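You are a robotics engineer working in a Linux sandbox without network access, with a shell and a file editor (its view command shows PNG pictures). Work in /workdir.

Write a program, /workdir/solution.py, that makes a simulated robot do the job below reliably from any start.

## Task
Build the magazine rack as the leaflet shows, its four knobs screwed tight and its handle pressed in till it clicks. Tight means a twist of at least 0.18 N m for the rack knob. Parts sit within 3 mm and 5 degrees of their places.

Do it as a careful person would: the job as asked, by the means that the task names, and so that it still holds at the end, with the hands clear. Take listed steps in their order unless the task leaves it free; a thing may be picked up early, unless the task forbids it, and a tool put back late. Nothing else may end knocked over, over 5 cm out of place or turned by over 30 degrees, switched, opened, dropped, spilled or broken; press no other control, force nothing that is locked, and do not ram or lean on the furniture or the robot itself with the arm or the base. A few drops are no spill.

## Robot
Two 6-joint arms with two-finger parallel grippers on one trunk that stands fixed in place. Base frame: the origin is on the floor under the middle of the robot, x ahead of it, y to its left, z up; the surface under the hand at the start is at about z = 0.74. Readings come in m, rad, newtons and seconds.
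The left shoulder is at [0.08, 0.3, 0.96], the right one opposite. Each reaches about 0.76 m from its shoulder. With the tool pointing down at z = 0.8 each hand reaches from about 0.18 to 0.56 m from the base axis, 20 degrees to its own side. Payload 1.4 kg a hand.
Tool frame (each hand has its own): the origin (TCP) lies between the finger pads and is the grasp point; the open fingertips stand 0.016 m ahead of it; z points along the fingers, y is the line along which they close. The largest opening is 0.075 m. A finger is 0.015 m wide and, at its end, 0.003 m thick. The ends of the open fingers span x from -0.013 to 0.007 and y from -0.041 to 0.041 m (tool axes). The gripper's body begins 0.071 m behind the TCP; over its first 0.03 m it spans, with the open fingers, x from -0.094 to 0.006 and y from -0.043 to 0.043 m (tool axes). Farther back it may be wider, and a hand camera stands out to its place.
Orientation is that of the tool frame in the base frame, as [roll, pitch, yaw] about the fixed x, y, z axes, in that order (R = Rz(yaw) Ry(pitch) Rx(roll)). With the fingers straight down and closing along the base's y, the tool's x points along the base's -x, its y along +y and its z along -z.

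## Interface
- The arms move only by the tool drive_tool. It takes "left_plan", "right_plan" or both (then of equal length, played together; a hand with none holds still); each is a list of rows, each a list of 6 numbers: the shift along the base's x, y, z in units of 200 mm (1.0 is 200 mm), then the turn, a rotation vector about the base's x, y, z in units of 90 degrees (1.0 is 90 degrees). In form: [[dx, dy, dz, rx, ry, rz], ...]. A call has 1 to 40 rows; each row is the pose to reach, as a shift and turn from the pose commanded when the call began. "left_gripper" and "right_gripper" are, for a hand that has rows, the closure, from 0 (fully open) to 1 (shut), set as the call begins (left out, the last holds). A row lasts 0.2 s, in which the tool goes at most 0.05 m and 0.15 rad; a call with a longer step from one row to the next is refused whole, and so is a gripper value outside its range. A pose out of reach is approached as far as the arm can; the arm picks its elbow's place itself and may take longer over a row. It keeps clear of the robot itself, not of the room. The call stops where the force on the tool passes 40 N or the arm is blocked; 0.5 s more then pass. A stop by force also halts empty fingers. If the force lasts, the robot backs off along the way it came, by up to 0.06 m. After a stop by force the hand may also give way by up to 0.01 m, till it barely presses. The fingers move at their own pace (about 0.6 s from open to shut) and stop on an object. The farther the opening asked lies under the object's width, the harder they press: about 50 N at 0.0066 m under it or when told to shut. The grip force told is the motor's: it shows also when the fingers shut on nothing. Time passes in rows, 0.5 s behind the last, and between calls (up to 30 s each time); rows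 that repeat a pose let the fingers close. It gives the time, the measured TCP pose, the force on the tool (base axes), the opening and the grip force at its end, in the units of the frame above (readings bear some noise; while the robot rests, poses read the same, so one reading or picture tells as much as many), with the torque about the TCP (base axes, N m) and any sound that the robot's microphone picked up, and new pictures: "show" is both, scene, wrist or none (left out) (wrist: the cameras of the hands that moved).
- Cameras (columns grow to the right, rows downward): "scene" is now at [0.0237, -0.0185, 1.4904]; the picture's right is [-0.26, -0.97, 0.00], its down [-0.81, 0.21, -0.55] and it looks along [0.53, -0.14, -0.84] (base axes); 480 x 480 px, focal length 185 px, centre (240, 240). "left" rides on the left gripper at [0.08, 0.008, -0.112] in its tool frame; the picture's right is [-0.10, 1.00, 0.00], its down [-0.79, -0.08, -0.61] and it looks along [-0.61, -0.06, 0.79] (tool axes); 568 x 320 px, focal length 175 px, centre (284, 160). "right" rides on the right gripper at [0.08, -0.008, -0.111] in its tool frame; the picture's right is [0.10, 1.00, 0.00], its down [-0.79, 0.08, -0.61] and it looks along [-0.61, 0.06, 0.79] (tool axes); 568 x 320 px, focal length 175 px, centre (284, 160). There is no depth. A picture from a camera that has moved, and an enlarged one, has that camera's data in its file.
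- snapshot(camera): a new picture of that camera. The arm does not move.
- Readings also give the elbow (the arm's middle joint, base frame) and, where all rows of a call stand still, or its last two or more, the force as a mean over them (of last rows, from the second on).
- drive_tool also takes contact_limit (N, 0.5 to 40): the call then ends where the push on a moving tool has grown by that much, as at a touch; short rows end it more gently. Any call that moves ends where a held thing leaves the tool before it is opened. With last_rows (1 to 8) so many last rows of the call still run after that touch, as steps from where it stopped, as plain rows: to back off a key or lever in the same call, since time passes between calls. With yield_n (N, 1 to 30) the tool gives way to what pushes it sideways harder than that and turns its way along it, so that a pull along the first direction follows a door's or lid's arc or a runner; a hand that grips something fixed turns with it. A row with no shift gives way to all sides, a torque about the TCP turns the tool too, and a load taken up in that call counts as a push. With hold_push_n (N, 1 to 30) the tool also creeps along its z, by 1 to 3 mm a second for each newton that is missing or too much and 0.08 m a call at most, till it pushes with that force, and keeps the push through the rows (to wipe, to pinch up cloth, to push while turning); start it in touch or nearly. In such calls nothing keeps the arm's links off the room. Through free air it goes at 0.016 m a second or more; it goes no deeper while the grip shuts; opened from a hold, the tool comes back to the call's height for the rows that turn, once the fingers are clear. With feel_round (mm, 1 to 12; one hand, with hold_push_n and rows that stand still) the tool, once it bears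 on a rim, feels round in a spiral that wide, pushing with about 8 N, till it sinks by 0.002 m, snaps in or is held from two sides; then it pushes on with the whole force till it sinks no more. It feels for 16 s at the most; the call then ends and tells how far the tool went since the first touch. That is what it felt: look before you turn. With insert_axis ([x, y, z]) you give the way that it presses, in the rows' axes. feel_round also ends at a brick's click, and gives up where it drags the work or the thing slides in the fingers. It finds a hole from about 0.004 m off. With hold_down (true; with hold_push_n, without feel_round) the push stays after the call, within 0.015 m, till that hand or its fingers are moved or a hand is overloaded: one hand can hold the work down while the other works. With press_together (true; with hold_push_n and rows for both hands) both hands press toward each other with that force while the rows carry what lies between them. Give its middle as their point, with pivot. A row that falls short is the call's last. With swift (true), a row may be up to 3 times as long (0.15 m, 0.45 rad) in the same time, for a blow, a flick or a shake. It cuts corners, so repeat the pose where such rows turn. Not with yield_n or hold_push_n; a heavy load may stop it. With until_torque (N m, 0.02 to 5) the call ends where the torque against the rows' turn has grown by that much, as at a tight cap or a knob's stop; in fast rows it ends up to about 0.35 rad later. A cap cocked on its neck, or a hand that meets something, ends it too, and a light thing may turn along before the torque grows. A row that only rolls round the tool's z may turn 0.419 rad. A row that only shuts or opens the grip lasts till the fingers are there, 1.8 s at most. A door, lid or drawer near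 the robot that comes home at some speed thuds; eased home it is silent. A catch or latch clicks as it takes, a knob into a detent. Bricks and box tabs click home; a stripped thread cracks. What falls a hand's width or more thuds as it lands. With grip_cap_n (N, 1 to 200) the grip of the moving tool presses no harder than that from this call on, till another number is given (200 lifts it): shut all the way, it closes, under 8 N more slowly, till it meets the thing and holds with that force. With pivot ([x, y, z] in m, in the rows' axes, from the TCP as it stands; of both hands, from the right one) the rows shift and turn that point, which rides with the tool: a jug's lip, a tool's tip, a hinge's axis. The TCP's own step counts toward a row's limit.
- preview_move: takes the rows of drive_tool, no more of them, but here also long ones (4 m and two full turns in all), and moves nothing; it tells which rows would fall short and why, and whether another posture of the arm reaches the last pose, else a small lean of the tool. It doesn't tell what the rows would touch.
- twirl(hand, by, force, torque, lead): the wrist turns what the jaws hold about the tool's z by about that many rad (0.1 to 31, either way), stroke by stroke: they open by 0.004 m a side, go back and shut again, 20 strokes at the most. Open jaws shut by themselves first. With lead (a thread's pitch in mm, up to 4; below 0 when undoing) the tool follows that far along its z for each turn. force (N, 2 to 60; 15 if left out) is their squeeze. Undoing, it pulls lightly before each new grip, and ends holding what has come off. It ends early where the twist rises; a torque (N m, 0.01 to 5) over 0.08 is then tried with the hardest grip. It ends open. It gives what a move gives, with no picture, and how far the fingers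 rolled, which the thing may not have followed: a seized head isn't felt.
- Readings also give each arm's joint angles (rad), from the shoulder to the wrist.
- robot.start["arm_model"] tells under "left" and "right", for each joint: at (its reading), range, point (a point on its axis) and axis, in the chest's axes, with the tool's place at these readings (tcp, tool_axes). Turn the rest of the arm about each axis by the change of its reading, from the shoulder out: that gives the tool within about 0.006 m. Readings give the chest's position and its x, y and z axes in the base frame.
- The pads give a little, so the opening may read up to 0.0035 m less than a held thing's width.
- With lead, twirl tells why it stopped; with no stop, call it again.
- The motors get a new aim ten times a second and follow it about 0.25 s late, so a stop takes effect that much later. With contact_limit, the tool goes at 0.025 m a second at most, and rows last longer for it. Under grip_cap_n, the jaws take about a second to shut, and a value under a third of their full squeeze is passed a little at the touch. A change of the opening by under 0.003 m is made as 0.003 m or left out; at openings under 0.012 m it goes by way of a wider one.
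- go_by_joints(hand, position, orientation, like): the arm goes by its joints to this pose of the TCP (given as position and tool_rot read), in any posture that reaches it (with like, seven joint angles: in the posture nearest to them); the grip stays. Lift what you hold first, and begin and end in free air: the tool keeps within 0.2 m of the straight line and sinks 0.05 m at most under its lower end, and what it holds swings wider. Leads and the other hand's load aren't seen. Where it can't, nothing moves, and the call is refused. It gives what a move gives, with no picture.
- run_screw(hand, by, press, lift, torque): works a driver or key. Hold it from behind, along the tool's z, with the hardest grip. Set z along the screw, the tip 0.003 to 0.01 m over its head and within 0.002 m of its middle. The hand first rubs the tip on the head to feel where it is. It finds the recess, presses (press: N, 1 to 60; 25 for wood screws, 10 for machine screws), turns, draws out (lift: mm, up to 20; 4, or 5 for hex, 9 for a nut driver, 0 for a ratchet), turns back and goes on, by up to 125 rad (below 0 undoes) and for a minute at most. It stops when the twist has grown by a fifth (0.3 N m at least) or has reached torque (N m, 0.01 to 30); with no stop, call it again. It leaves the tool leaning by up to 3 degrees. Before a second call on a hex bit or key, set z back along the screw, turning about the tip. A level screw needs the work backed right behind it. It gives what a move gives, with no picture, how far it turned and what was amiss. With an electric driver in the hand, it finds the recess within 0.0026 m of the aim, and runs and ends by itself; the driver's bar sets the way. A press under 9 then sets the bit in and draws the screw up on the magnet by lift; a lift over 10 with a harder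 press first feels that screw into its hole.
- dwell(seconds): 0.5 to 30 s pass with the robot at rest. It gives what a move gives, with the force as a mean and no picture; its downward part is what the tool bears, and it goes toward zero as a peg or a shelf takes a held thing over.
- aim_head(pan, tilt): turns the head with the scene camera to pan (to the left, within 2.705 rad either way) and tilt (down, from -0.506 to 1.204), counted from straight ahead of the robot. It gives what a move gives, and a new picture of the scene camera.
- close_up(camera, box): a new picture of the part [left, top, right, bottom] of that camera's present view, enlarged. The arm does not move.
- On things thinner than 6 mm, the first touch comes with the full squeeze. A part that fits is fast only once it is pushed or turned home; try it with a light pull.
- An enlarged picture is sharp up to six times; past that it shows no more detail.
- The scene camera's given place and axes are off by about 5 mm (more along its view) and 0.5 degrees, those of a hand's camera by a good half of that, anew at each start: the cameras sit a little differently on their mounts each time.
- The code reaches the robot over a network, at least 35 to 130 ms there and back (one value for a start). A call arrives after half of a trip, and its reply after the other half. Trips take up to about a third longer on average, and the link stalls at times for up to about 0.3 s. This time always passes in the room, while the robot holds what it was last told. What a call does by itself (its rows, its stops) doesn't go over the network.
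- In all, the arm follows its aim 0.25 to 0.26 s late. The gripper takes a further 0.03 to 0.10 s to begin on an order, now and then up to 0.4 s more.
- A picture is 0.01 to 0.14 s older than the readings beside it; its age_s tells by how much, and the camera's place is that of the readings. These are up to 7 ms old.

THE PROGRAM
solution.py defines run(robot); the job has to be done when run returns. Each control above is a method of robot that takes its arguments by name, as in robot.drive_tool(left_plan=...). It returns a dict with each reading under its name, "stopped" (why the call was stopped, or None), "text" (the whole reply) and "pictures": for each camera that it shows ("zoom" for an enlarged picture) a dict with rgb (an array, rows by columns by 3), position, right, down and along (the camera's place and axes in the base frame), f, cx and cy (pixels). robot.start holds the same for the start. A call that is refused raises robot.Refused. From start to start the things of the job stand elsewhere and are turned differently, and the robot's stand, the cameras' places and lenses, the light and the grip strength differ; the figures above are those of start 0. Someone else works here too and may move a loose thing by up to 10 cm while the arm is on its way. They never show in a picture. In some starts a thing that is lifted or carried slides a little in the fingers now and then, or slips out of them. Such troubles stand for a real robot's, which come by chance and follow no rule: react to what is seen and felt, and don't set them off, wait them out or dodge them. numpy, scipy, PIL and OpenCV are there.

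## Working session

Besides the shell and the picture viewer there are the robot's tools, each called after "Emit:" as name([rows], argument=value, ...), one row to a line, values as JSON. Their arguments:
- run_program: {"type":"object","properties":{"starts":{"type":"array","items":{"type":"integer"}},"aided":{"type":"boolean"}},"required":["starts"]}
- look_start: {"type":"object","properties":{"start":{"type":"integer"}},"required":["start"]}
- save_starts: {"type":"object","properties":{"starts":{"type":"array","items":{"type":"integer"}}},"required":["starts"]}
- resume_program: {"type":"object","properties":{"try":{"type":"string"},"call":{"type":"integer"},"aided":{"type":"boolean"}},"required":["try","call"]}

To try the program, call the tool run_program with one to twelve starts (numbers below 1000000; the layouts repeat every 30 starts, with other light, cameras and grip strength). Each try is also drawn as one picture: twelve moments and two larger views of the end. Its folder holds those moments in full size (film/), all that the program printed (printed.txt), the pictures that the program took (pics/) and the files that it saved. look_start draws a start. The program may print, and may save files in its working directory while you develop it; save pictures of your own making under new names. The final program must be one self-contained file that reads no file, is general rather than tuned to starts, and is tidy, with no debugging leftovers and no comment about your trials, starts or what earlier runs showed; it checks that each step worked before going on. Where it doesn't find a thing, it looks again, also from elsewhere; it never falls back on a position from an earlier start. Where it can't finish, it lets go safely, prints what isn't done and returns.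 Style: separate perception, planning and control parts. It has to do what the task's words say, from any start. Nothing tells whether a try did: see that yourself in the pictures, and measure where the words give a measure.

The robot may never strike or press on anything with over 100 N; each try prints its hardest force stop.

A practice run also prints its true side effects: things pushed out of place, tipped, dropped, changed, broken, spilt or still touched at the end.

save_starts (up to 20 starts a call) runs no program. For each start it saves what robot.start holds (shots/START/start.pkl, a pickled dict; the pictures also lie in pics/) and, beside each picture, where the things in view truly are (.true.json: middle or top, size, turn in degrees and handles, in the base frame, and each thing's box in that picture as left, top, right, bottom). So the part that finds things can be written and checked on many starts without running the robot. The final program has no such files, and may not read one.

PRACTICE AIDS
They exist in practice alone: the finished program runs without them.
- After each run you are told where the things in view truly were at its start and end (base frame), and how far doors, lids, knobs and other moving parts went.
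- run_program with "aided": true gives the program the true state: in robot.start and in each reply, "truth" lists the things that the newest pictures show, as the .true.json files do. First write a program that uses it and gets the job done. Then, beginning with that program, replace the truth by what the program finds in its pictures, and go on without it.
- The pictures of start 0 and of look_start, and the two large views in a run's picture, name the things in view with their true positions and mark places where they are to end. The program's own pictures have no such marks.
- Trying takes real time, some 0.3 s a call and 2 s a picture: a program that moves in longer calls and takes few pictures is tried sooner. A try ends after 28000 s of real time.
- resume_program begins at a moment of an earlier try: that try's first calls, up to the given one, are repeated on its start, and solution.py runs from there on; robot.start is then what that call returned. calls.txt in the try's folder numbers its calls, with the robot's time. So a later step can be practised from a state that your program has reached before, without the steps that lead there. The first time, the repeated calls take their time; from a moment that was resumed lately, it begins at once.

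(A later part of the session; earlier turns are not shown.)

Emit:
run_program(starts=[1,2,3,5,6,7], aided=true)

```text
start 1: the program ran to its end; ended at 523 s after 457 calls; force stops 0; side effects: none; picture: runs/017_start1/film.png
truly, at the start (base frame, m): magazine rack base middle [0.505, 0.0, 0.823], turned -90.0 degrees; spindle middle [0.352, 0.365, 0.817], turned -53.0 degrees; spindle middle [0.381, 0.327, 0.817], turned -53.0 degrees; spindle middle [0.41, 0.288, 0.817], turned -53.0 degrees; spindle middle [0.439, 0.25, 0.817], turned -53.0 degrees; spindle middle [0.399, 0.401, 0.817], turned -53.0 degrees; spindle middle [0.428, 0.363, 0.817], turned -53.0 degrees; spindle middle [0.457, 0.325, 0.817], turned -53.0 degrees; spindle middle [0.486, 0.287, 0.817], turned -53.0 degrees; rack rail middle [0.504, -0.213, 0.75], turned 7.0 degrees; rack rail middle [0.507, -0.274, 0.75], turned 1.0 degrees; rack knob middle [0.347, 0.147, 0.751], turned -140.0 degrees; rack knob middle [0.386, -0.032, 0.751], turned 174.0 degrees; rack knob middle [0.347, -0.099, 0.751], turned 83.0 degrees; rack knob middle [0.679, -0.066, 0.751], turned 96.0 degrees; rack handle middle [0.52, -0.348, 0.861], turned 1.0 degrees
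truly, at the end (base frame, m): magazine rack base middle [0.382, 0.003, 0.823], turned -90.0 degrees; spindle middle [0.324, -0.024, 0.818], turned -90.0 degrees; spindle middle [0.323, -0.078, 0.818], turned -105.0 degrees; spindle middle [0.44, -0.024, 0.818], turned -45.0 degrees; spindle middle [0.439, -0.078, 0.818], turned -75.0 degrees; spindle middle [0.324, 0.084, 0.818], turned -165.0 degrees; spindle middle [0.324, 0.03, 0.818], turned -45.0 degrees; spindle middle [0.44, 0.084, 0.818], turned -120.0 degrees; spindle middle [0.44, 0.03, 0.818], turned -47.0 degrees; rack rail middle [0.44, 0.003, 0.887], turned 89.0 degrees; rack rail middle [0.324, 0.002, 0.887], turned 90.0 degrees; rack knob middle [0.349, 0.466, 0.751], turned -35.0 degrees; rack knob middle [0.362, 0.543, 0.751], turned -141.0 degrees; rack knob middle [0.354, -0.428, 0.751], turned 9.0 degrees; rack knob middle [0.354, -0.507, 0.751], turned 29.0 degrees; rack handle middle [0.52, -0.348, 0.861], turned 1.0 degrees
#121 place the base: the knob is no longer where it was

start 2: the program ran to its end; ended at 577 s after 564 calls; force stops 0; side effects: none; picture: runs/017_start2/film.png
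truly, at the start (base frame, m): magazine rack base middle [0.569, 0.012, 0.823], turned -84.0 degrees; spindle middle [0.455, 0.385, 0.817], turned -122.0 degrees; spindle middle [0.429, 0.345, 0.817], turned -122.0 degrees; spindle middle [0.403, 0.304, 0.817], turned -122.0 degrees; spindle middle [0.378, 0.264, 0.817], turned -122.0 degrees; spindle middle [0.505, 0.353, 0.817], turned -122.0 degrees; spindle middle [0.48, 0.313, 0.817], turned -122.0 degrees; spindle middle [0.454, 0.272, 0.817], turned -122.0 degrees; spindle middle [0.428, 0.232, 0.817], turned -122.0 degrees; rack rail middle [0.459, -0.191, 0.75], turned -2.0 degrees; rack rail middle [0.468, -0.271, 0.75], turned -2.0 degrees; rack knob middle [0.422, -0.098, 0.751], turned 84.0 degrees; rack knob middle [0.395, -0.032, 0.751], turned 111.0 degrees; rack knob middle [0.336, 0.058, 0.751], turned -169.0 degrees; rack knob middle [0.369, -0.098, 0.751], turned -89.0 degrees; rack handle middle [0.486, -0.381, 0.861], turned 21.0 degrees
truly, at the end (base frame, m): magazine rack base middle [0.337, 0.017, 0.823], turned -90.0 degrees; spindle middle [0.279, -0.064, 0.818], turned 135.0 degrees; spindle middle [0.279, -0.01, 0.818], turned -165.0 degrees; spindle middle [0.395, 0.098, 0.818], turned -121.0 degrees; spindle middle [0.395, -0.01, 0.818], turned -45.0 degrees; spindle middle [0.279, 0.044, 0.818], turned -165.0 degrees; spindle middle [0.279, 0.098, 0.818], turned 150.0 degrees; spindle middle [0.395, 0.044, 0.818], turned -60.0 degrees; spindle middle [0.395, -0.064, 0.818], turned 180.0 degrees; rack rail middle [0.395, 0.017, 0.887], turned 90.0 degrees; rack rail middle [0.279, 0.017, 0.887], turned 90.0 degrees; rack knob middle [0.343, -0.342, 0.751], turned 70.0 degrees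; rack knob middle [0.371, 0.408, 0.751], turned -84.0 degrees; rack knob middle [0.342, 0.481, 0.751], turned -94.0 degrees; rack handle middle [0.486, -0.381, 0.861], turned 21.0 degrees; spindle holder middle [0.442, 0.308, 0.756], turned -122.0 degrees
#526 set a rail: the rail does not go in

start 3: the program ran to its end; ended at 452 s after 413 calls; force stops 0; side effects: rack handle holder tipped; picture: runs/017_start3/film.png
truly, at the start (base frame, m): magazine rack base middle [0.509, -0.018, 0.823], turned 96.0 degrees; spindle middle [0.465, 0.395, 0.817], turned -65.0 degrees; spindle middle [0.485, 0.351, 0.817], turned -65.0 degrees; spindle middle [0.506, 0.308, 0.817], turned -65.0 degrees; spindle middle [0.527, 0.265, 0.817], turned -65.0 degrees; spindle middle [0.519, 0.421, 0.817], turned -65.0 degrees; spindle middle [0.54, 0.377, 0.817], turned -65.0 degrees; spindle middle [0.56, 0.334, 0.817], turned -65.0 degrees; spindle middle [0.581, 0.291, 0.817], turned -65.0 degrees; rack rail middle [0.495, -0.215, 0.75], turned 0.0 degrees; rack rail middle [0.501, -0.314, 0.75], turned 2.0 degrees; rack knob middle [0.461, 0.183, 0.751], turned -155.0 degrees; rack knob middle [0.321, 0.181, 0.751], turned 29.0 degrees; rack knob middle [0.365, 0.043, 0.751], turned 81.0 degrees; rack knob middle [0.378, -0.058, 0.751], turned -60.0 degrees; rack handle middle [0.436, -0.385, 0.861], turned 2.0 degrees
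truly, at the end (base frame, m): magazine rack base middle [0.374, -0.005, 0.823], turned 91.0 degrees; spindle middle [0.43, 0.076, 0.818], turned -164.0 degrees; spindle middle [0.431, 0.022, 0.818], turned -44.0 degrees; spindle middle [0.432, -0.031, 0.818], turned -44.0 degrees; spindle middle [0.433, -0.086, 0.818], turned -74.0 degrees; spindle middle [0.316, -0.033, 0.818], turned -89.0 degrees; spindle middle [0.317, -0.088, 0.818], turned -179.0 degrees; spindle middle [0.315, 0.021, 0.818], turned -149.0 degrees; spindle middle [0.314, 0.075, 0.818], turned -134.0 degrees; rack rail middle [0.432, -0.005, 0.887], turned 91.0 degrees; rack rail middle [0.315, -0.006, 0.887], turned 91.0 degrees; rack knob middle [0.461, 0.183, 0.751], turned -155.0 degrees; rack knob middle [0.321, 0.181, 0.751], turned 29.0 degrees; rack knob middle [0.196, -0.057, 0.059], turned -112.0 degrees; rack handle middle [0.413, -0.497, 0.761], turned -15.0 degrees; handle holder middle [0.44, -0.397, 0.772], turned -16.0 degrees
#43 place the base: the right hand was stopped: stopped in row 24 (right hand): the arm was blocked; the commanded pose is now the measured one

start 5: the program ran to its end; ended at 552 s after 523 calls; force stops 0; side effects: rack rail is still touched; picture: runs/017_start5/film.png
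truly, at the start (base frame, m): magazine rack base middle [0.539, 0.0, 0.823], turned 79.0 degrees; spindle middle [0.467, 0.373, 0.817], turned -121.0 degrees; spindle middle [0.442, 0.332, 0.817], turned -121.0 degrees; spindle middle [0.417, 0.291, 0.817], turned -121.0 degrees; spindle middle [0.543, 0.383, 0.817], turned -121.0 degrees; spindle middle [0.518, 0.342, 0.817], turned -121.0 degrees; spindle middle [0.493, 0.301, 0.817], turned -121.0 degrees; spindle middle [0.468, 0.26, 0.817], turned -121.0 degrees; rack rail middle [0.502, -0.211, 0.75], turned -1.0 degrees; rack rail middle [0.409, -0.28, 0.75], turned 6.0 degrees; rack knob middle [0.37, 0.161, 0.751], turned -122.0 degrees; rack knob middle [0.278, -0.129, 0.751], turned -123.0 degrees; rack knob middle [0.319, 0.165, 0.751], turned -98.0 degrees; rack knob middle [0.389, -0.151, 0.751], turned 66.0 degrees; rack handle middle [0.576, -0.382, 0.861], turned -10.0 degrees; spindle holder middle [0.48, 0.337, 0.756], turned -121.0 degrees
truly, at the end (base frame, m): magazine rack base middle [0.331, -0.002, 0.823], turned 89.0 degrees; spindle middle [0.272, -0.082, 0.818], turned 134.0 degrees; spindle middle [0.273, -0.028, 0.818], turned -166.0 degrees; spindle middle [0.39, 0.078, 0.818], turned -121.0 degrees; spindle middle [0.388, -0.03, 0.818], turned -45.0 degrees; spindle middle [0.274, 0.08, 0.818], turned 134.0 degrees; spindle middle [0.273, 0.026, 0.818], turned -46.0 degrees; spindle middle [0.39, 0.024, 0.818], turned -61.0 degrees; spindle middle [0.388, -0.084, 0.818], turned 179.0 degrees; rack rail middle [0.381, -0.014, 1.068], turned 92.0 degrees; rack rail middle [0.409, -0.28, 0.75], turned 6.0 degrees; rack knob middle [0.37, 0.373, 0.751], turned 7.0 degrees; rack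 knob middle [0.337, 0.223, 0.751], turned -113.0 degrees; rack knob middle [0.367, -0.406, 0.751], turned -69.0 degrees; rack handle middle [0.576, -0.382, 0.861], turned -10.0 degrees; spindle holder middle [0.48, 0.337, 0.756], turned -121.0 degrees
#73 place the base: the knob is no longer where it was
#496 set a rail: the rail does not go in
#500 set a rail: the rail cannot be brought to its place
#504 set a rail: the rail cannot be brought to its place
#511 set a rail: the rail cannot be brought to its place
#517 set a rail: the rail cannot be brought to its place
#523 set a rail: the rail cannot be brought to its place

start 6: the program ran to its end; ended at 532 s after 495 calls; force stops 0; side effects: none; picture: runs/017_start6/film.png
truly, at the start (base frame, m): magazine rack base middle [0.483, 0.046, 0.823], turned -69.0 degrees; spindle middle [0.399, 0.438, 0.817], turned -76.0 degrees; spindle middle [0.411, 0.391, 0.817], turned -76.0 degrees; spindle middle [0.423, 0.345, 0.817], turned -76.0 degrees; spindle middle [0.435, 0.298, 0.817], turned -76.0 degrees; spindle middle [0.457, 0.453, 0.817], turned -76.0 degrees; spindle middle [0.469, 0.406, 0.817], turned -76.0 degrees; spindle middle [0.481, 0.36, 0.817], turned -76.0 degrees; spindle middle [0.493, 0.313, 0.817], turned -76.0 degrees; rack rail middle [0.413, -0.166, 0.75], turned -3.0 degrees; rack rail middle [0.453, -0.219, 0.75], turned 0.0 degrees; rack knob middle [0.299, 0.282, 0.751], turned -142.0 degrees; rack knob middle [0.284, 0.346, 0.751], turned 125.0 degrees; rack knob middle [0.313, -0.018, 0.751], turned 19.0 degrees; rack knob middle [0.285, 0.181, 0.751], turned 101.0 degrees; rack handle middle [0.459, -0.345, 0.861], turned 27.0 degrees
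truly, at the end (base frame, m): magazine rack base middle [0.331, 0.045, 0.823], turned -89.0 degrees; spindle middle [0.274, 0.016, 0.818], turned -104.0 degrees; spindle middle [0.275, -0.038, 0.818], turned -118.0 degrees; spindle middle [0.388, 0.073, 0.818], turned -44.0 degrees; spindle middle [0.391, -0.035, 0.818], turned -104.0 degrees; spindle middle [0.271, 0.124, 0.818], turned -178.0 degrees; spindle middle [0.272, 0.07, 0.818], turned -43.0 degrees; spindle middle [0.387, 0.127, 0.818], turned -119.0 degrees; spindle middle [0.39, 0.019, 0.818], turned -44.0 degrees; rack rail middle [0.389, 0.046, 0.887], turned 91.0 degrees; rack rail middle [0.274, 0.042, 0.887], turned 91.0 degrees; rack knob middle [0.299, 0.282, 0.751], turned -142.0 degrees; rack knob middle [0.284, 0.346, 0.751], turned 125.0 degrees; rack handle middle [0.459, -0.345, 0.861], turned 27.0 degrees; spindle holder middle [0.446, 0.375, 0.756], turned -76.0 degrees
#43 place the base: the knob slipped out of the fingers

start 7: the program ran to its end; ended at 483 s after 417 calls; force stops 0; side effects: none; picture: runs/017_start7/film.png
truly, at the start (base frame, m): magazine rack base middle [0.495, -0.099, 0.823], turned -103.0 degrees; spindle middle [0.405, 0.272, 0.817], turned -59.0 degrees; spindle middle [0.43, 0.231, 0.817], turned -59.0 degrees; spindle middle [0.454, 0.189, 0.817], turned -59.0 degrees; spindle middle [0.479, 0.148, 0.817], turned -59.0 degrees; spindle middle [0.457, 0.303, 0.817], turned -59.0 degrees; spindle middle [0.481, 0.261, 0.817], turned -59.0 degrees; spindle middle [0.506, 0.22, 0.817], turned -59.0 degrees; spindle middle [0.53, 0.179, 0.817], turned -59.0 degrees; rack rail middle [0.55, -0.333, 0.75], turned 1.0 degrees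; rack rail middle [0.428, -0.385, 0.75], turned -2.0 degrees; rack knob middle [0.33, 0.076, 0.751], turned -119.0 degrees; rack knob middle [0.297, 0.176, 0.751], turned 47.0 degrees; rack knob middle [0.284, -0.021, 0.751], turned 93.0 degrees; rack knob middle [0.342, -0.023, 0.751], turned -79.0 degrees; rack handle middle [0.534, -0.458, 0.861], turned -5.0 degrees
truly, at the end (base frame, m): magazine rack base middle [0.337, -0.014, 0.823], turned -92.0 degrees; spindle middle [0.278, -0.039, 0.818], turned -46.0 degrees; spindle middle [0.395, 0.012, 0.818], turned -46.0 degrees; spindle middle [0.394, -0.042, 0.818], turned -46.0 degrees; spindle middle [0.393, -0.096, 0.818], turned -92.0 degrees; spindle middle [0.281, 0.069, 0.818], turned -152.0 degrees; spindle middle [0.28, 0.015, 0.818], turned -46.0 degrees; spindle middle [0.277, -0.093, 0.818], turned -106.0 degrees; spindle middle [0.397, 0.066, 0.818], turned -121.0 degrees; rack rail middle [0.395, -0.015, 0.887], turned 89.0 degrees; rack rail middle [0.279, -0.012, 0.887], turned 89.0 degrees; rack knob middle [0.393, 0.363, 0.751], turned -45.0 degrees; rack knob middle [0.297, 0.176, 0.751], turned 47.0 degrees; rack knob middle [0.347, -0.293, 0.751], turned 3.0 degrees; rack knob middle [0.348, -0.458, 0.751], turned 161.0 degrees; rack handle middle [0.534, -0.458, 0.861], turned -5.0 degrees
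```

```bash
cd /workdir && ls && wc -l src/*.py && cat src/p1_model.py
```

```text
bak
build.py
dev.py
devwrap.py
ed.py
exp
kin.py
lay.py
layouts.py
lg.sh
mont.py
pics
py
runs
shots
sm.sh
solution.py
src
start0
  444 src/p1_model.py
  287 src/p2_fit.py
  316 src/p3_map.py
  408 src/p4_plan.py
  143 src/p5_control.py
  347 src/p6_job.py
 1945 total
"""Builds the magazine rack: base, eight spindles, two rails, four knobs, handle.

The file has five parts:
  MODELS      shapes of the parts and of the hands, and the arms' kinematics
  PERCEPTION  finds the things by colour and fits their outlines in the pictures
  PLANNING    chooses grips, places and paths that are in reach and clear
  CONTROL     drives the arms, correcting their readings by what the cameras show
  JOB         the leaflet's steps, each checked before the next

Poses are 4 x 4 matrices, twists are (shift, rotation vector), units are m, rad and N.
"""
import itertools
from dataclasses import dataclass

import cv2
import numpy as np
from scipy.sparse.csgraph import dijkstra
from scipy.spatial import ConvexHull
from scipy.spatial.distance import cdist
from scipy.spatial.transform import Rotation

# =============================================================================
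# MODELS
# =============================================================================

MM = 0.001
DEG = np.pi / 180
UP = np.array([0.0, 0.0, 1.0])
TABLE_Z = 0.74


class Trouble(Exception):
    """A step did not work; it may be tried again."""


class NoPlan(Trouble):
    """Nothing that the hands could do is in reach and clear."""


def shift(x=0.0, y=0.0, z=0.0):
    pose = np.eye(4)
    pose[:3, 3] = x, y, z
    return pose


def turn(x=0.0, y=0.0, z=0.0):
    pose = np.eye(4)
    pose[:3, :3] = cv2.Rodrigues(np.array([x, y, z], float))[0]
    return pose


def inverse(pose):
    return np.linalg.inv(pose)


def apply(pose, points):
    return np.asarray(points, float) @ pose[:3, :3].T + pose[:3, 3]


def from_twist(twist):
    return shift(*twist[:3]) @ turn(*twist[3:])


def to_twist(pose):
    return np.r_[pose[:3, 3], Rotation.from_matrix(pose[:3, :3]).as_rotvec()]


def difference(start, end):
    """The shift and turn, in base axes, that lead from one pose to another."""
    return np.r_[end[:3, 3] - start[:3, 3], to_twist(end @ inverse(start))[3:]]


def displaced(pose, twist):
    """The pose shifted and turned about its own origin, in base axes."""
    return shift(*(pose[:3, 3] + twist[:3])) @ turn(*twist[3:]) @ shift(*-pose[:3, 3]) @ pose


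def on_table(x, y, yaw=0.0):
    return shift(x, y, TABLE_Z) @ turn(z=yaw)


def yaw_of(pose):
    return np.arctan2(pose[1, 0], pose[0, 0])


def lean_of(pose):
    return np.arccos(np.clip(pose[2, 2], -1, 1))


def wrap(angle, period=2 * np.pi):
    return (angle + period / 2) % period - period / 2


def norm(vectors):
    return np.linalg.norm(vectors, axis=-1)


def unit(vectors):
    return vectors / np.maximum(norm(vectors), 1e-12)[..., None]


class Solid:
    """A convex piece of one material."""

    def __init__(self, corners, material):
        self.corners = np.asarray(corners, float)
        self.material = material
        hull = ConvexHull(self.corners)
        faces = hull.equations
        self.planes = np.unique(faces.round(7) + 0.0, axis=0)
        points, steps, owners, sides = [], [], [], []
        for i, neighbours in enumerate(hull.neighbors):
            for k, j in enumerate(neighbours):
                if j > i and faces[i, :3] @ faces[j, :3] < 0.9999:
                    a, b = self.corners[np.delete(hull.simplices[i], k)]
                    count = int(np.ceil(norm(b - a) / (1.5 * MM)))
                    points.append(a + np.outer(np.arange(count) + 0.5, b - a) / count)
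                    steps.append(np.tile((b - a) / count, (count, 1)))
                    owners.append(np.full(count, len(sides)))
                    sides.append([faces[i], faces[j]])
        self.edge_points, self.edge_steps = np.vstack(points), np.vstack(steps)
        self.edge_owners, self.edge_sides = np.concatenate(owners), np.array(sides)
        self.middle = self.corners.mean(0)

    def outline(self, eye):
        """Points on the silhouette seen from the eye, and the steps between them."""
        facing = self.edge_sides @ np.r_[eye, 1] > 0
        chosen = (facing[:, 0] != facing[:, 1])[self.edge_owners]
        return self.edge_points[chosen], self.edge_steps[chosen]

    def depths(self, eye, rays):
        """How far along each ray the solid begins; infinite where it is missed."""
        slope = rays @ self.planes[:, :3].T + 1e-12
        crossing = -(self.planes @ np.r_[eye, 1]) / slope
        near = np.where(slope < 0, crossing, -np.inf).max(1)
        far = np.where(slope > 0, crossing, np.inf).min(1)
        return np.where((near < far) & (near > 0), near, np.inf)


GREEN, WALNUT, BEECH, BRASS, BLUE, BLACK, HOLE, WHITE, UNKNOWN = range(9)


def block(low, high, material):
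    return Solid(list(itertools.product(*zip(low, high))), material)


def lathe(profile, material, pose=np.eye(4), facets=20):
    """A body of revolution about z from (height, radius) pairs."""
    angles = np.arange(facets) * 2 * np.pi / facets
    return Solid(apply(pose, [(r * np.cos(a), r * np.sin(a), z) for z, r in profile for a in angles]), material)


def rod(start, end, radius, material, facets=20):
    along = np.subtract(end, start)
    axis = unit(np.cross(UP, along)) * np.arccos(unit(along)[2])
    return lathe([(0, radius), (norm(along), radius)], material, shift(*start) @ turn(*axis), facets)


def hole(x, y, z, radius):
    return rod((x, y, z), (x, y, z + 0.05 * MM), radius, HOLE)


def slab(size, material, foot=0.0):
    return block((-size[0] / 2, -size[1] / 2, foot), (size[0] / 2, size[1] / 2, size[2]), material)


def beads_along(start, end, radius):
    """Spheres (x, y, z, radius) that stand for a rod when paths are checked."""
    count = int(norm(np.subtract(end, start)) / (10 * MM)) + 2
    return np.c_[np.linspace(start, end, count), np.full(count, radius)]


def beads_over(size):
    """Spheres that stand for the top of a slab."""
    radius = 10 * MM
    xs, ys = (np.linspace(radius - s / 2, s / 2 - radius, int(s / (15 * MM)) + 1) for s in size[:2])
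    return np.array([(x, y, size[2] - radius - MM, radius + MM) for x in xs for y in ys])


class Shape:
    """Solids for the cameras, beads for path checks, and the footprint on the table."""

    def __init__(self, solids, beads=(), size=None):
        self.solids = list(solids)
        self.beads = np.vstack([np.zeros((0, 4)), *beads])
        self.size = size


class Body:
    """A frame, with or without a shape, that may ride on another."""

    def __init__(self, name, shape=None, pose=np.eye(4), parent=None):
        self.name, self.shape, self.local, self.parent = name, shape, pose, parent

    @property
    def pose(self):
        return self.local if self.parent is None else self.parent.pose @ self.local

    @property
    def place(self):
        return self.pose[:3, 3]

    @property
    def root(self):
        return self if self.parent is None else self.parent.root

    def put(self, pose, parent=None):
        self.local = pose if parent is None else inverse(parent.pose) @ pose
        self.parent = parent

    def rides_on(self, other):
        return self is other or (self.parent is not None and self.parent.rides_on(other))

    def beads(self, pose=None):
        beads = self.shape.beads
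        return np.c_[apply(self.pose if pose is None else pose, beads[:, :3]), beads[:, 3]]


# ---- The kit. Each part has its origin under its middle and x along its length.

BASE_SIZE = (0.310, 0.156, 0.0233)
RAIL_SIZE = (0.304, 0.024, 0.020)
TRAY_SIZE = (0.194, 0.110, 0.032)
STAND_SIZE = (0.260, 0.060, 0.046)
KNOB_SIZE = (0.026, 0.026, 0.022)
ROW_Y, POST_X, LEG_X = 0.058, 0.135, 0.110
POST_TOP, RAIL_TOP, STUD_TOP, POST_WIDTH = 0.137, 0.157, 0.166, 0.016
SPINDLE_LENGTH, SPINDLE_WIDTH = 0.140, 0.012
GRIP_HEIGHT, GRIP_WIDTH = 0.220, 0.022
POSTS = [(x, y) for x in (-POST_X, POST_X) for y in (-ROW_Y, ROW_Y)]
SPINDLE_HOLES = [(x, y) for y in (-ROW_Y, ROW_Y) for x in (-0.081, -0.027, 0.027, 0.081)]
TRAY_HOLES = [(x, y) for x in (-0.072, -0.024, 0.024, 0.072) for y in (-0.030, 0.030)]
HOLE_FLOOR, TRAY_FLOOR, STAND_FLOOR = 0.008, 0.007, 0.006


def base_shape():
    top = BASE_SIZE[2]
    solids, beads = [slab(BASE_SIZE, WALNUT, 1 * MM)], [beads_over(BASE_SIZE)]
    solids += [hole(x, y, top, 6.0 * MM) for x, y in SPINDLE_HOLES]
    solids += [hole(x, 0, top, 5.0 * MM) for x in (-LEG_X, LEG_X)]
    for x, y in POSTS:
        stud = [(POST_TOP, 3 * MM), (STUD_TOP - 3 * MM, 3 * MM), (STUD_TOP, 1.5 * MM)]
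        solids += [rod((x, y, top), (x, y, POST_TOP), POST_WIDTH / 2, WALNUT), lathe(stud, BRASS, shift(x, y), 12)]
        beads += [beads_along((x, y, top), (x, y, POST_TOP - 4 * MM), POST_WIDTH / 2),
                  beads_along((x, y, POST_TOP), (x, y, STUD_TOP - 3 * MM), 3 * MM)]
    return Shape(solids, beads, BASE_SIZE)


def handle_shape():
    radius, bend, half_grip = 5 * MM, 0.030, 0.055
    ends = (-half_grip, 0, GRIP_HEIGHT), (half_grip, 0, GRIP_HEIGHT)
    solids, beads = [rod(*ends, GRIP_WIDTH / 2, WALNUT)], [beads_along(*ends, GRIP_WIDTH / 2)]
    for side in (-1, 1):
        arc = [(side * (LEG_X - bend + bend * np.cos(a)), 0, GRIP_HEIGHT - bend + bend * np.sin(a))
               for a in np.linspace(0, np.pi / 2, 5)]
        line = [(side * LEG_X, 0, 0), *arc, (side * half_grip, 0, GRIP_HEIGHT)]
        solids += [rod(a, b, radius, BRASS, 16) for a, b in zip(line, line[1:])]
        line[0] = (side * LEG_X, 0, radius)
        beads += [beads_along(a, b, radius) for a, b in zip(line, line[1:])]
    return Shape(solids, beads, (2 * (LEG_X + radius), GRIP_WIDTH, GRIP_HEIGHT + GRIP_WIDTH / 2))


BASE = base_shape()
HANDLE = handle_shape()
RAIL = Shape([slab(RAIL_SIZE, WALNUT)] + [hole(x, 0, RAIL_SIZE[2], 3.4 * MM) for x in (-POST_X, POST_X)],
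             [beads_over(RAIL_SIZE)], RAIL_SIZE)
TRAY = Shape([slab(TRAY_SIZE, BLUE)], [beads_over(TRAY_SIZE)], TRAY_SIZE)
STAND = Shape([slab(STAND_SIZE, BLUE)], [beads_over(STAND_SIZE)], STAND_SIZE)
SPINDLE = Shape([lathe(np.array([(0, 4), (3.5, 6), (136.5, 6), (140, 4)]) * MM, BEECH)],
                [beads_along((0, 0, 6 * MM), (0, 0, SPINDLE_LENGTH - 6 * MM), 6 * MM)],
                (SPINDLE_WIDTH, SPINDLE_WIDTH, SPINDLE_LENGTH))
KNOB = Shape([lathe(np.array([(0, 12), (3, 13.2), (16, 13.2), (22, 10)]) * MM, BRASS)],
             [[(0, 0, 10 * MM, 14 * MM)]], KNOB_SIZE)

# Where the parts go, in the base's frame. With its x to the robot's left, the far row comes first.
SEATS = {SPINDLE: [shift(x, y, HOLE_FLOOR) for x, y in SPINDLE_HOLES],
         RAIL: [shift(0, y, POST_TOP) for y in (-ROW_Y, ROW_Y)],
         KNOB: [shift(x, y, RAIL_TOP) for x, y in POSTS],
         HANDLE: [shift(z=HOLE_FLOOR)]}

# ---- The hand, in its tool frame.

MAX_OPENING = 0.075
FINGERTIP = 0.016
# Cuts through a finger: z, the x of its far edge and its thickness; the near edge is straight.
FINGER_CUTS = np.array([(16, -4.8, 2.8), (3, -16.4, 5.2), (-10.5, -25.1, 7.6), (-51, -48.5, 24.6), (-80, -66, 26)]) * MM
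FINGER_EDGE = 6.4 * MM
# The housing, the wrist, the camera and the camera's bracket, by opposite corners.
HAND_BLOCKS = np.array([[(-94, -43, -101), (6, 43, -66)], [(-94, -33, -200), (-10, 33, -101)],
                        [(70, -24, -140), (106, 24, -102)], [(-10, -14, -145), (70, 14, -112)]]) * MM


def hand_shape(side):
    """What a hand hides from the cameras, without the fingers."""
    camera = np.array([90, 8 * side, -122]) * MM
    return Shape([block(*corners, UNKNOWN) for corners in (*HAND_BLOCKS[:2], (camera - 13 * MM, camera + 13 * MM))]
                 + [rod((-0.015, 0, -0.125), camera, 5 * MM, UNKNOWN, 6)])


def finger_shape(side):
    cuts = [[(x, side * y, z) for x in (far, FINGER_EDGE) for y in (0, thick)] for z, far, thick in FINGER_CUTS]
    return Shape(Solid(a + b, BLACK) for a, b in zip(cuts, cuts[1:]))


def tool_pose(place, heading, tilt):
    """The tool leaning from straight down toward a heading; its camera is on the side it comes from."""
    return shift(*place) @ turn(z=heading) @ turn(y=np.pi - tilt)


class Kinematics:
    """One arm: yaw, shoulder, elbow, wrist pitch, wrist yaw and roll."""

    OFFSET, UPPER, FORE, CROOK, LINK = 0.020, 0.264, 0.2522, 0.240, 0.074
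    WRIST = np.array([-0.042, 0.0, -0.1668])
    LOW = np.array([-2.5, -1.536, 0.35, -1.536, -1.536, -2.059])
    HIGH = np.array([2.5, 2.059, 3.054, 1.536, 1.536, 2.059])

    def __init__(self, foot):
        self.foot = np.asarray(foot, float)

    def heading_to(self, place):
        return np.arctan2(place[1] - self.foot[1], place[0] - self.foot[0])

    def joints(self, pose):
        """The joint angles for a tool pose, whatever their limits; the arm is straight where it falls short."""
        wrist = apply(pose, self.WRIST) - self.foot
        yaw = np.arctan2(wrist[1], wrist[0])
        m = (turn(z=-yaw) @ pose)[:3, :3] * (-1, 1, -1)
        pitch, side, roll = np.arctan2(m[0, 2], m[2, 2]), -np.arcsin(np.clip(m[1, 2], -1, 1)), np.arctan2(*m[1, :2])
        out = np.hypot(*wrist[:2]) - self.OFFSET + self.LINK * np.sin(pitch)
        up = wrist[2] + self.LINK * np.cos(pitch)
        cosine = (out ** 2 + up ** 2 - self.UPPER ** 2 - self.FORE ** 2) / (2 * self.UPPER * self.FORE)
        bend = np.arccos(np.clip(cosine, -1, 1))
        shoulder = np.arctan2(out, up) - np.arctan2(self.FORE * np.sin(bend), self.UPPER + self.FORE * np.cos(bend))
        elbow = bend + self.CROOK
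        return np.array([yaw, shoulder, elbow, pitch + np.pi - shoulder - elbow, side, roll])

    def margin(self, joints):
        """How far the joints stay from their limits; below zero their pose is out of reach."""
        room = np.minimum(joints - self.LOW, self.HIGH - joints)
        return (room * (1, 1, 0.4, 1, 1, 1)).min()

    def links(self, joints):
        """The frames of the upper arm, the forearm, the wrist link and the tool."""
        upper = shift(*self.foot) @ turn(z=joints[0]) @ shift(x=self.OFFSET) @ turn(y=joints[1])
        fore = upper @ shift(z=self.UPPER) @ turn(y=joints[2] - self.CROOK)
        link = fore @ shift(z=self.FORE) @ turn(y=joints[3] + self.CROOK)
        tool = link @ shift(z=self.LINK) @ turn(x=-joints[4]) @ turn(z=-joints[5]) @ shift(*-self.WRIST)
        return upper, fore, link, tool

    def jacobian(self, joints):
        """The tool's twist, in its own axes, for each radian of each joint."""
        back = inverse(self.links(joints)[3])
        return np.array([to_twist(back @ self.links(joints + step)[3]) for step in np.eye(6) * 1e-4]).T / 1e-4


class Hand:
    """An arm as the cameras see it: the tool frame and all that moves with it."""

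    def __init__(self, side, foot):
        self.side = side
        self.kinematics = Kinematics(foot)
        self.tool = Body(side + " hand", hand_shape(np.sign(foot[1])))
        self.camera = Body(side, parent=self.tool)
        self.fingers = [Body("finger", finger_shape(sign), parent=self.tool) for sign in (-1, 1)]
        lengths = (Kinematics.UPPER, Kinematics.FORE, Kinematics.LINK)
        self.limbs = [Body("limb", Shape([rod((0, 0, -0.04), (0, 0, length + 0.035), 0.05, UNKNOWN, 8)]))
                      for length in lengths]
        self.opening = MAX_OPENING
        self.load = None
        self.misreading = np.zeros(6)

    def margin(self, pose):
        return self.kinematics.margin(self.kinematics.joints(pose) + self.misreading)

    def set(self, pose, opening):
        self.tool.local, self.opening = pose, opening
        for finger, sign in zip(self.fingers, (-1, 1)):
            finger.local = shift(y=sign * opening / 2)
        for limb, frame in zip(self.limbs, self.kinematics.links(self.kinematics.joints(pose))):
            limb.local = frame

    def bodies(self):
        return [self.tool] + self.fingers + self.limbs

    def beads(self):
        """The arm as an obstacle to the other one."""
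        line = [limb.place for limb in self.limbs] + list(apply(self.tool.pose, [Kinematics.WRIST, (-0.02, 0, -0.03)]))
        return np.vstack([beads_along(a, b, 0.055)[::3] for a, b in zip(line, line[1:])]
                         + [np.r_[self.camera.place, 0.035]])


# The front edge of the plate that the arms stand on, and the head's pole.
TRUNK_BEADS = np.vstack([beads_along((0.14, -0.42, 0.875), (0.14, 0.42, 0.875), 0.025),
                         beads_along((0, 0, 0.9), (0, 0, 1.5), 0.04)[::2]])


class World:
    """What is known of the room. A body that has not been found is listed as missing."""

    def __init__(self, hands):
        self.hands = hands
        self.table, self.leaflet = Body("table"), Body("leaflet")
        self.base, self.tray, self.stand = Body("base", BASE), Body("spindle tray", TRAY), Body("handle stand", STAND)
        self.spindles = [Body("spindle", SPINDLE, shift(x, y, TRAY_FLOOR), self.tray) for x, y in TRAY_HOLES]
        self.rails = [Body("rail", RAIL) for _ in range(2)]
        self.knobs = [Body("knob", KNOB) for _ in POSTS]
        self.handle = Body("handle", HANDLE, shift(z=STAND_FLOOR), self.stand)
        self.kit = [self.base, self.stand, self.tray, self.handle, *self.rails, *self.spindles, *self.knobs]
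        self.missing = [body for body in [self.table, self.leaflet, *self.kit] if body.parent is None]

    def known(self, body):
        return not any(body.rides_on(lost) for lost in self.missing)

    def things(self, on=None):
        """The known parts and holders, or those of them that ride on one frame."""
        return [body for body in self.kit if self.known(body) and (on is None or body.rides_on(on))]

    def seated(self, shape, seat):
        """The part that has been put on a seat of the base, or None."""
        parts = [part for part in self.things(self.base) if part.shape is shape]
        return next((part for part in parts if norm(part.local[:2, 3] - seat[:2, 3]) < 8 * MM), None)

    def waiting(self, shape):
        """The known parts of a kind that are not yet on a seat."""
        seated = [self.seated(shape, seat) for seat in SEATS[shape]]
        return [part for part in self.things() if part.shape is shape and part not in seated]

    def lose(self, body):
        body.put(body.pose)
        self.missing.append(body)

    def scenery(self):
        fixed = [body for body in (self.table, self.leaflet) if self.known(body)]
        return self.things() + fixed + [body for hand in self.hands.values() for body in hand.bodies()]

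    def obstacles(self, hand=None, but=()):
        """Beads of all that a hand has to keep clear of."""
        bodies = [b for b in self.things() if b not in but and not (hand and b.rides_on(hand.tool))]
        bodies += [self.leaflet] * self.known(self.leaflet)
        bodies += [other for other in self.hands.values() if hand and other is not hand]
        return np.vstack([TRUNK_BEADS] + [body.beads() for body in bodies])
```

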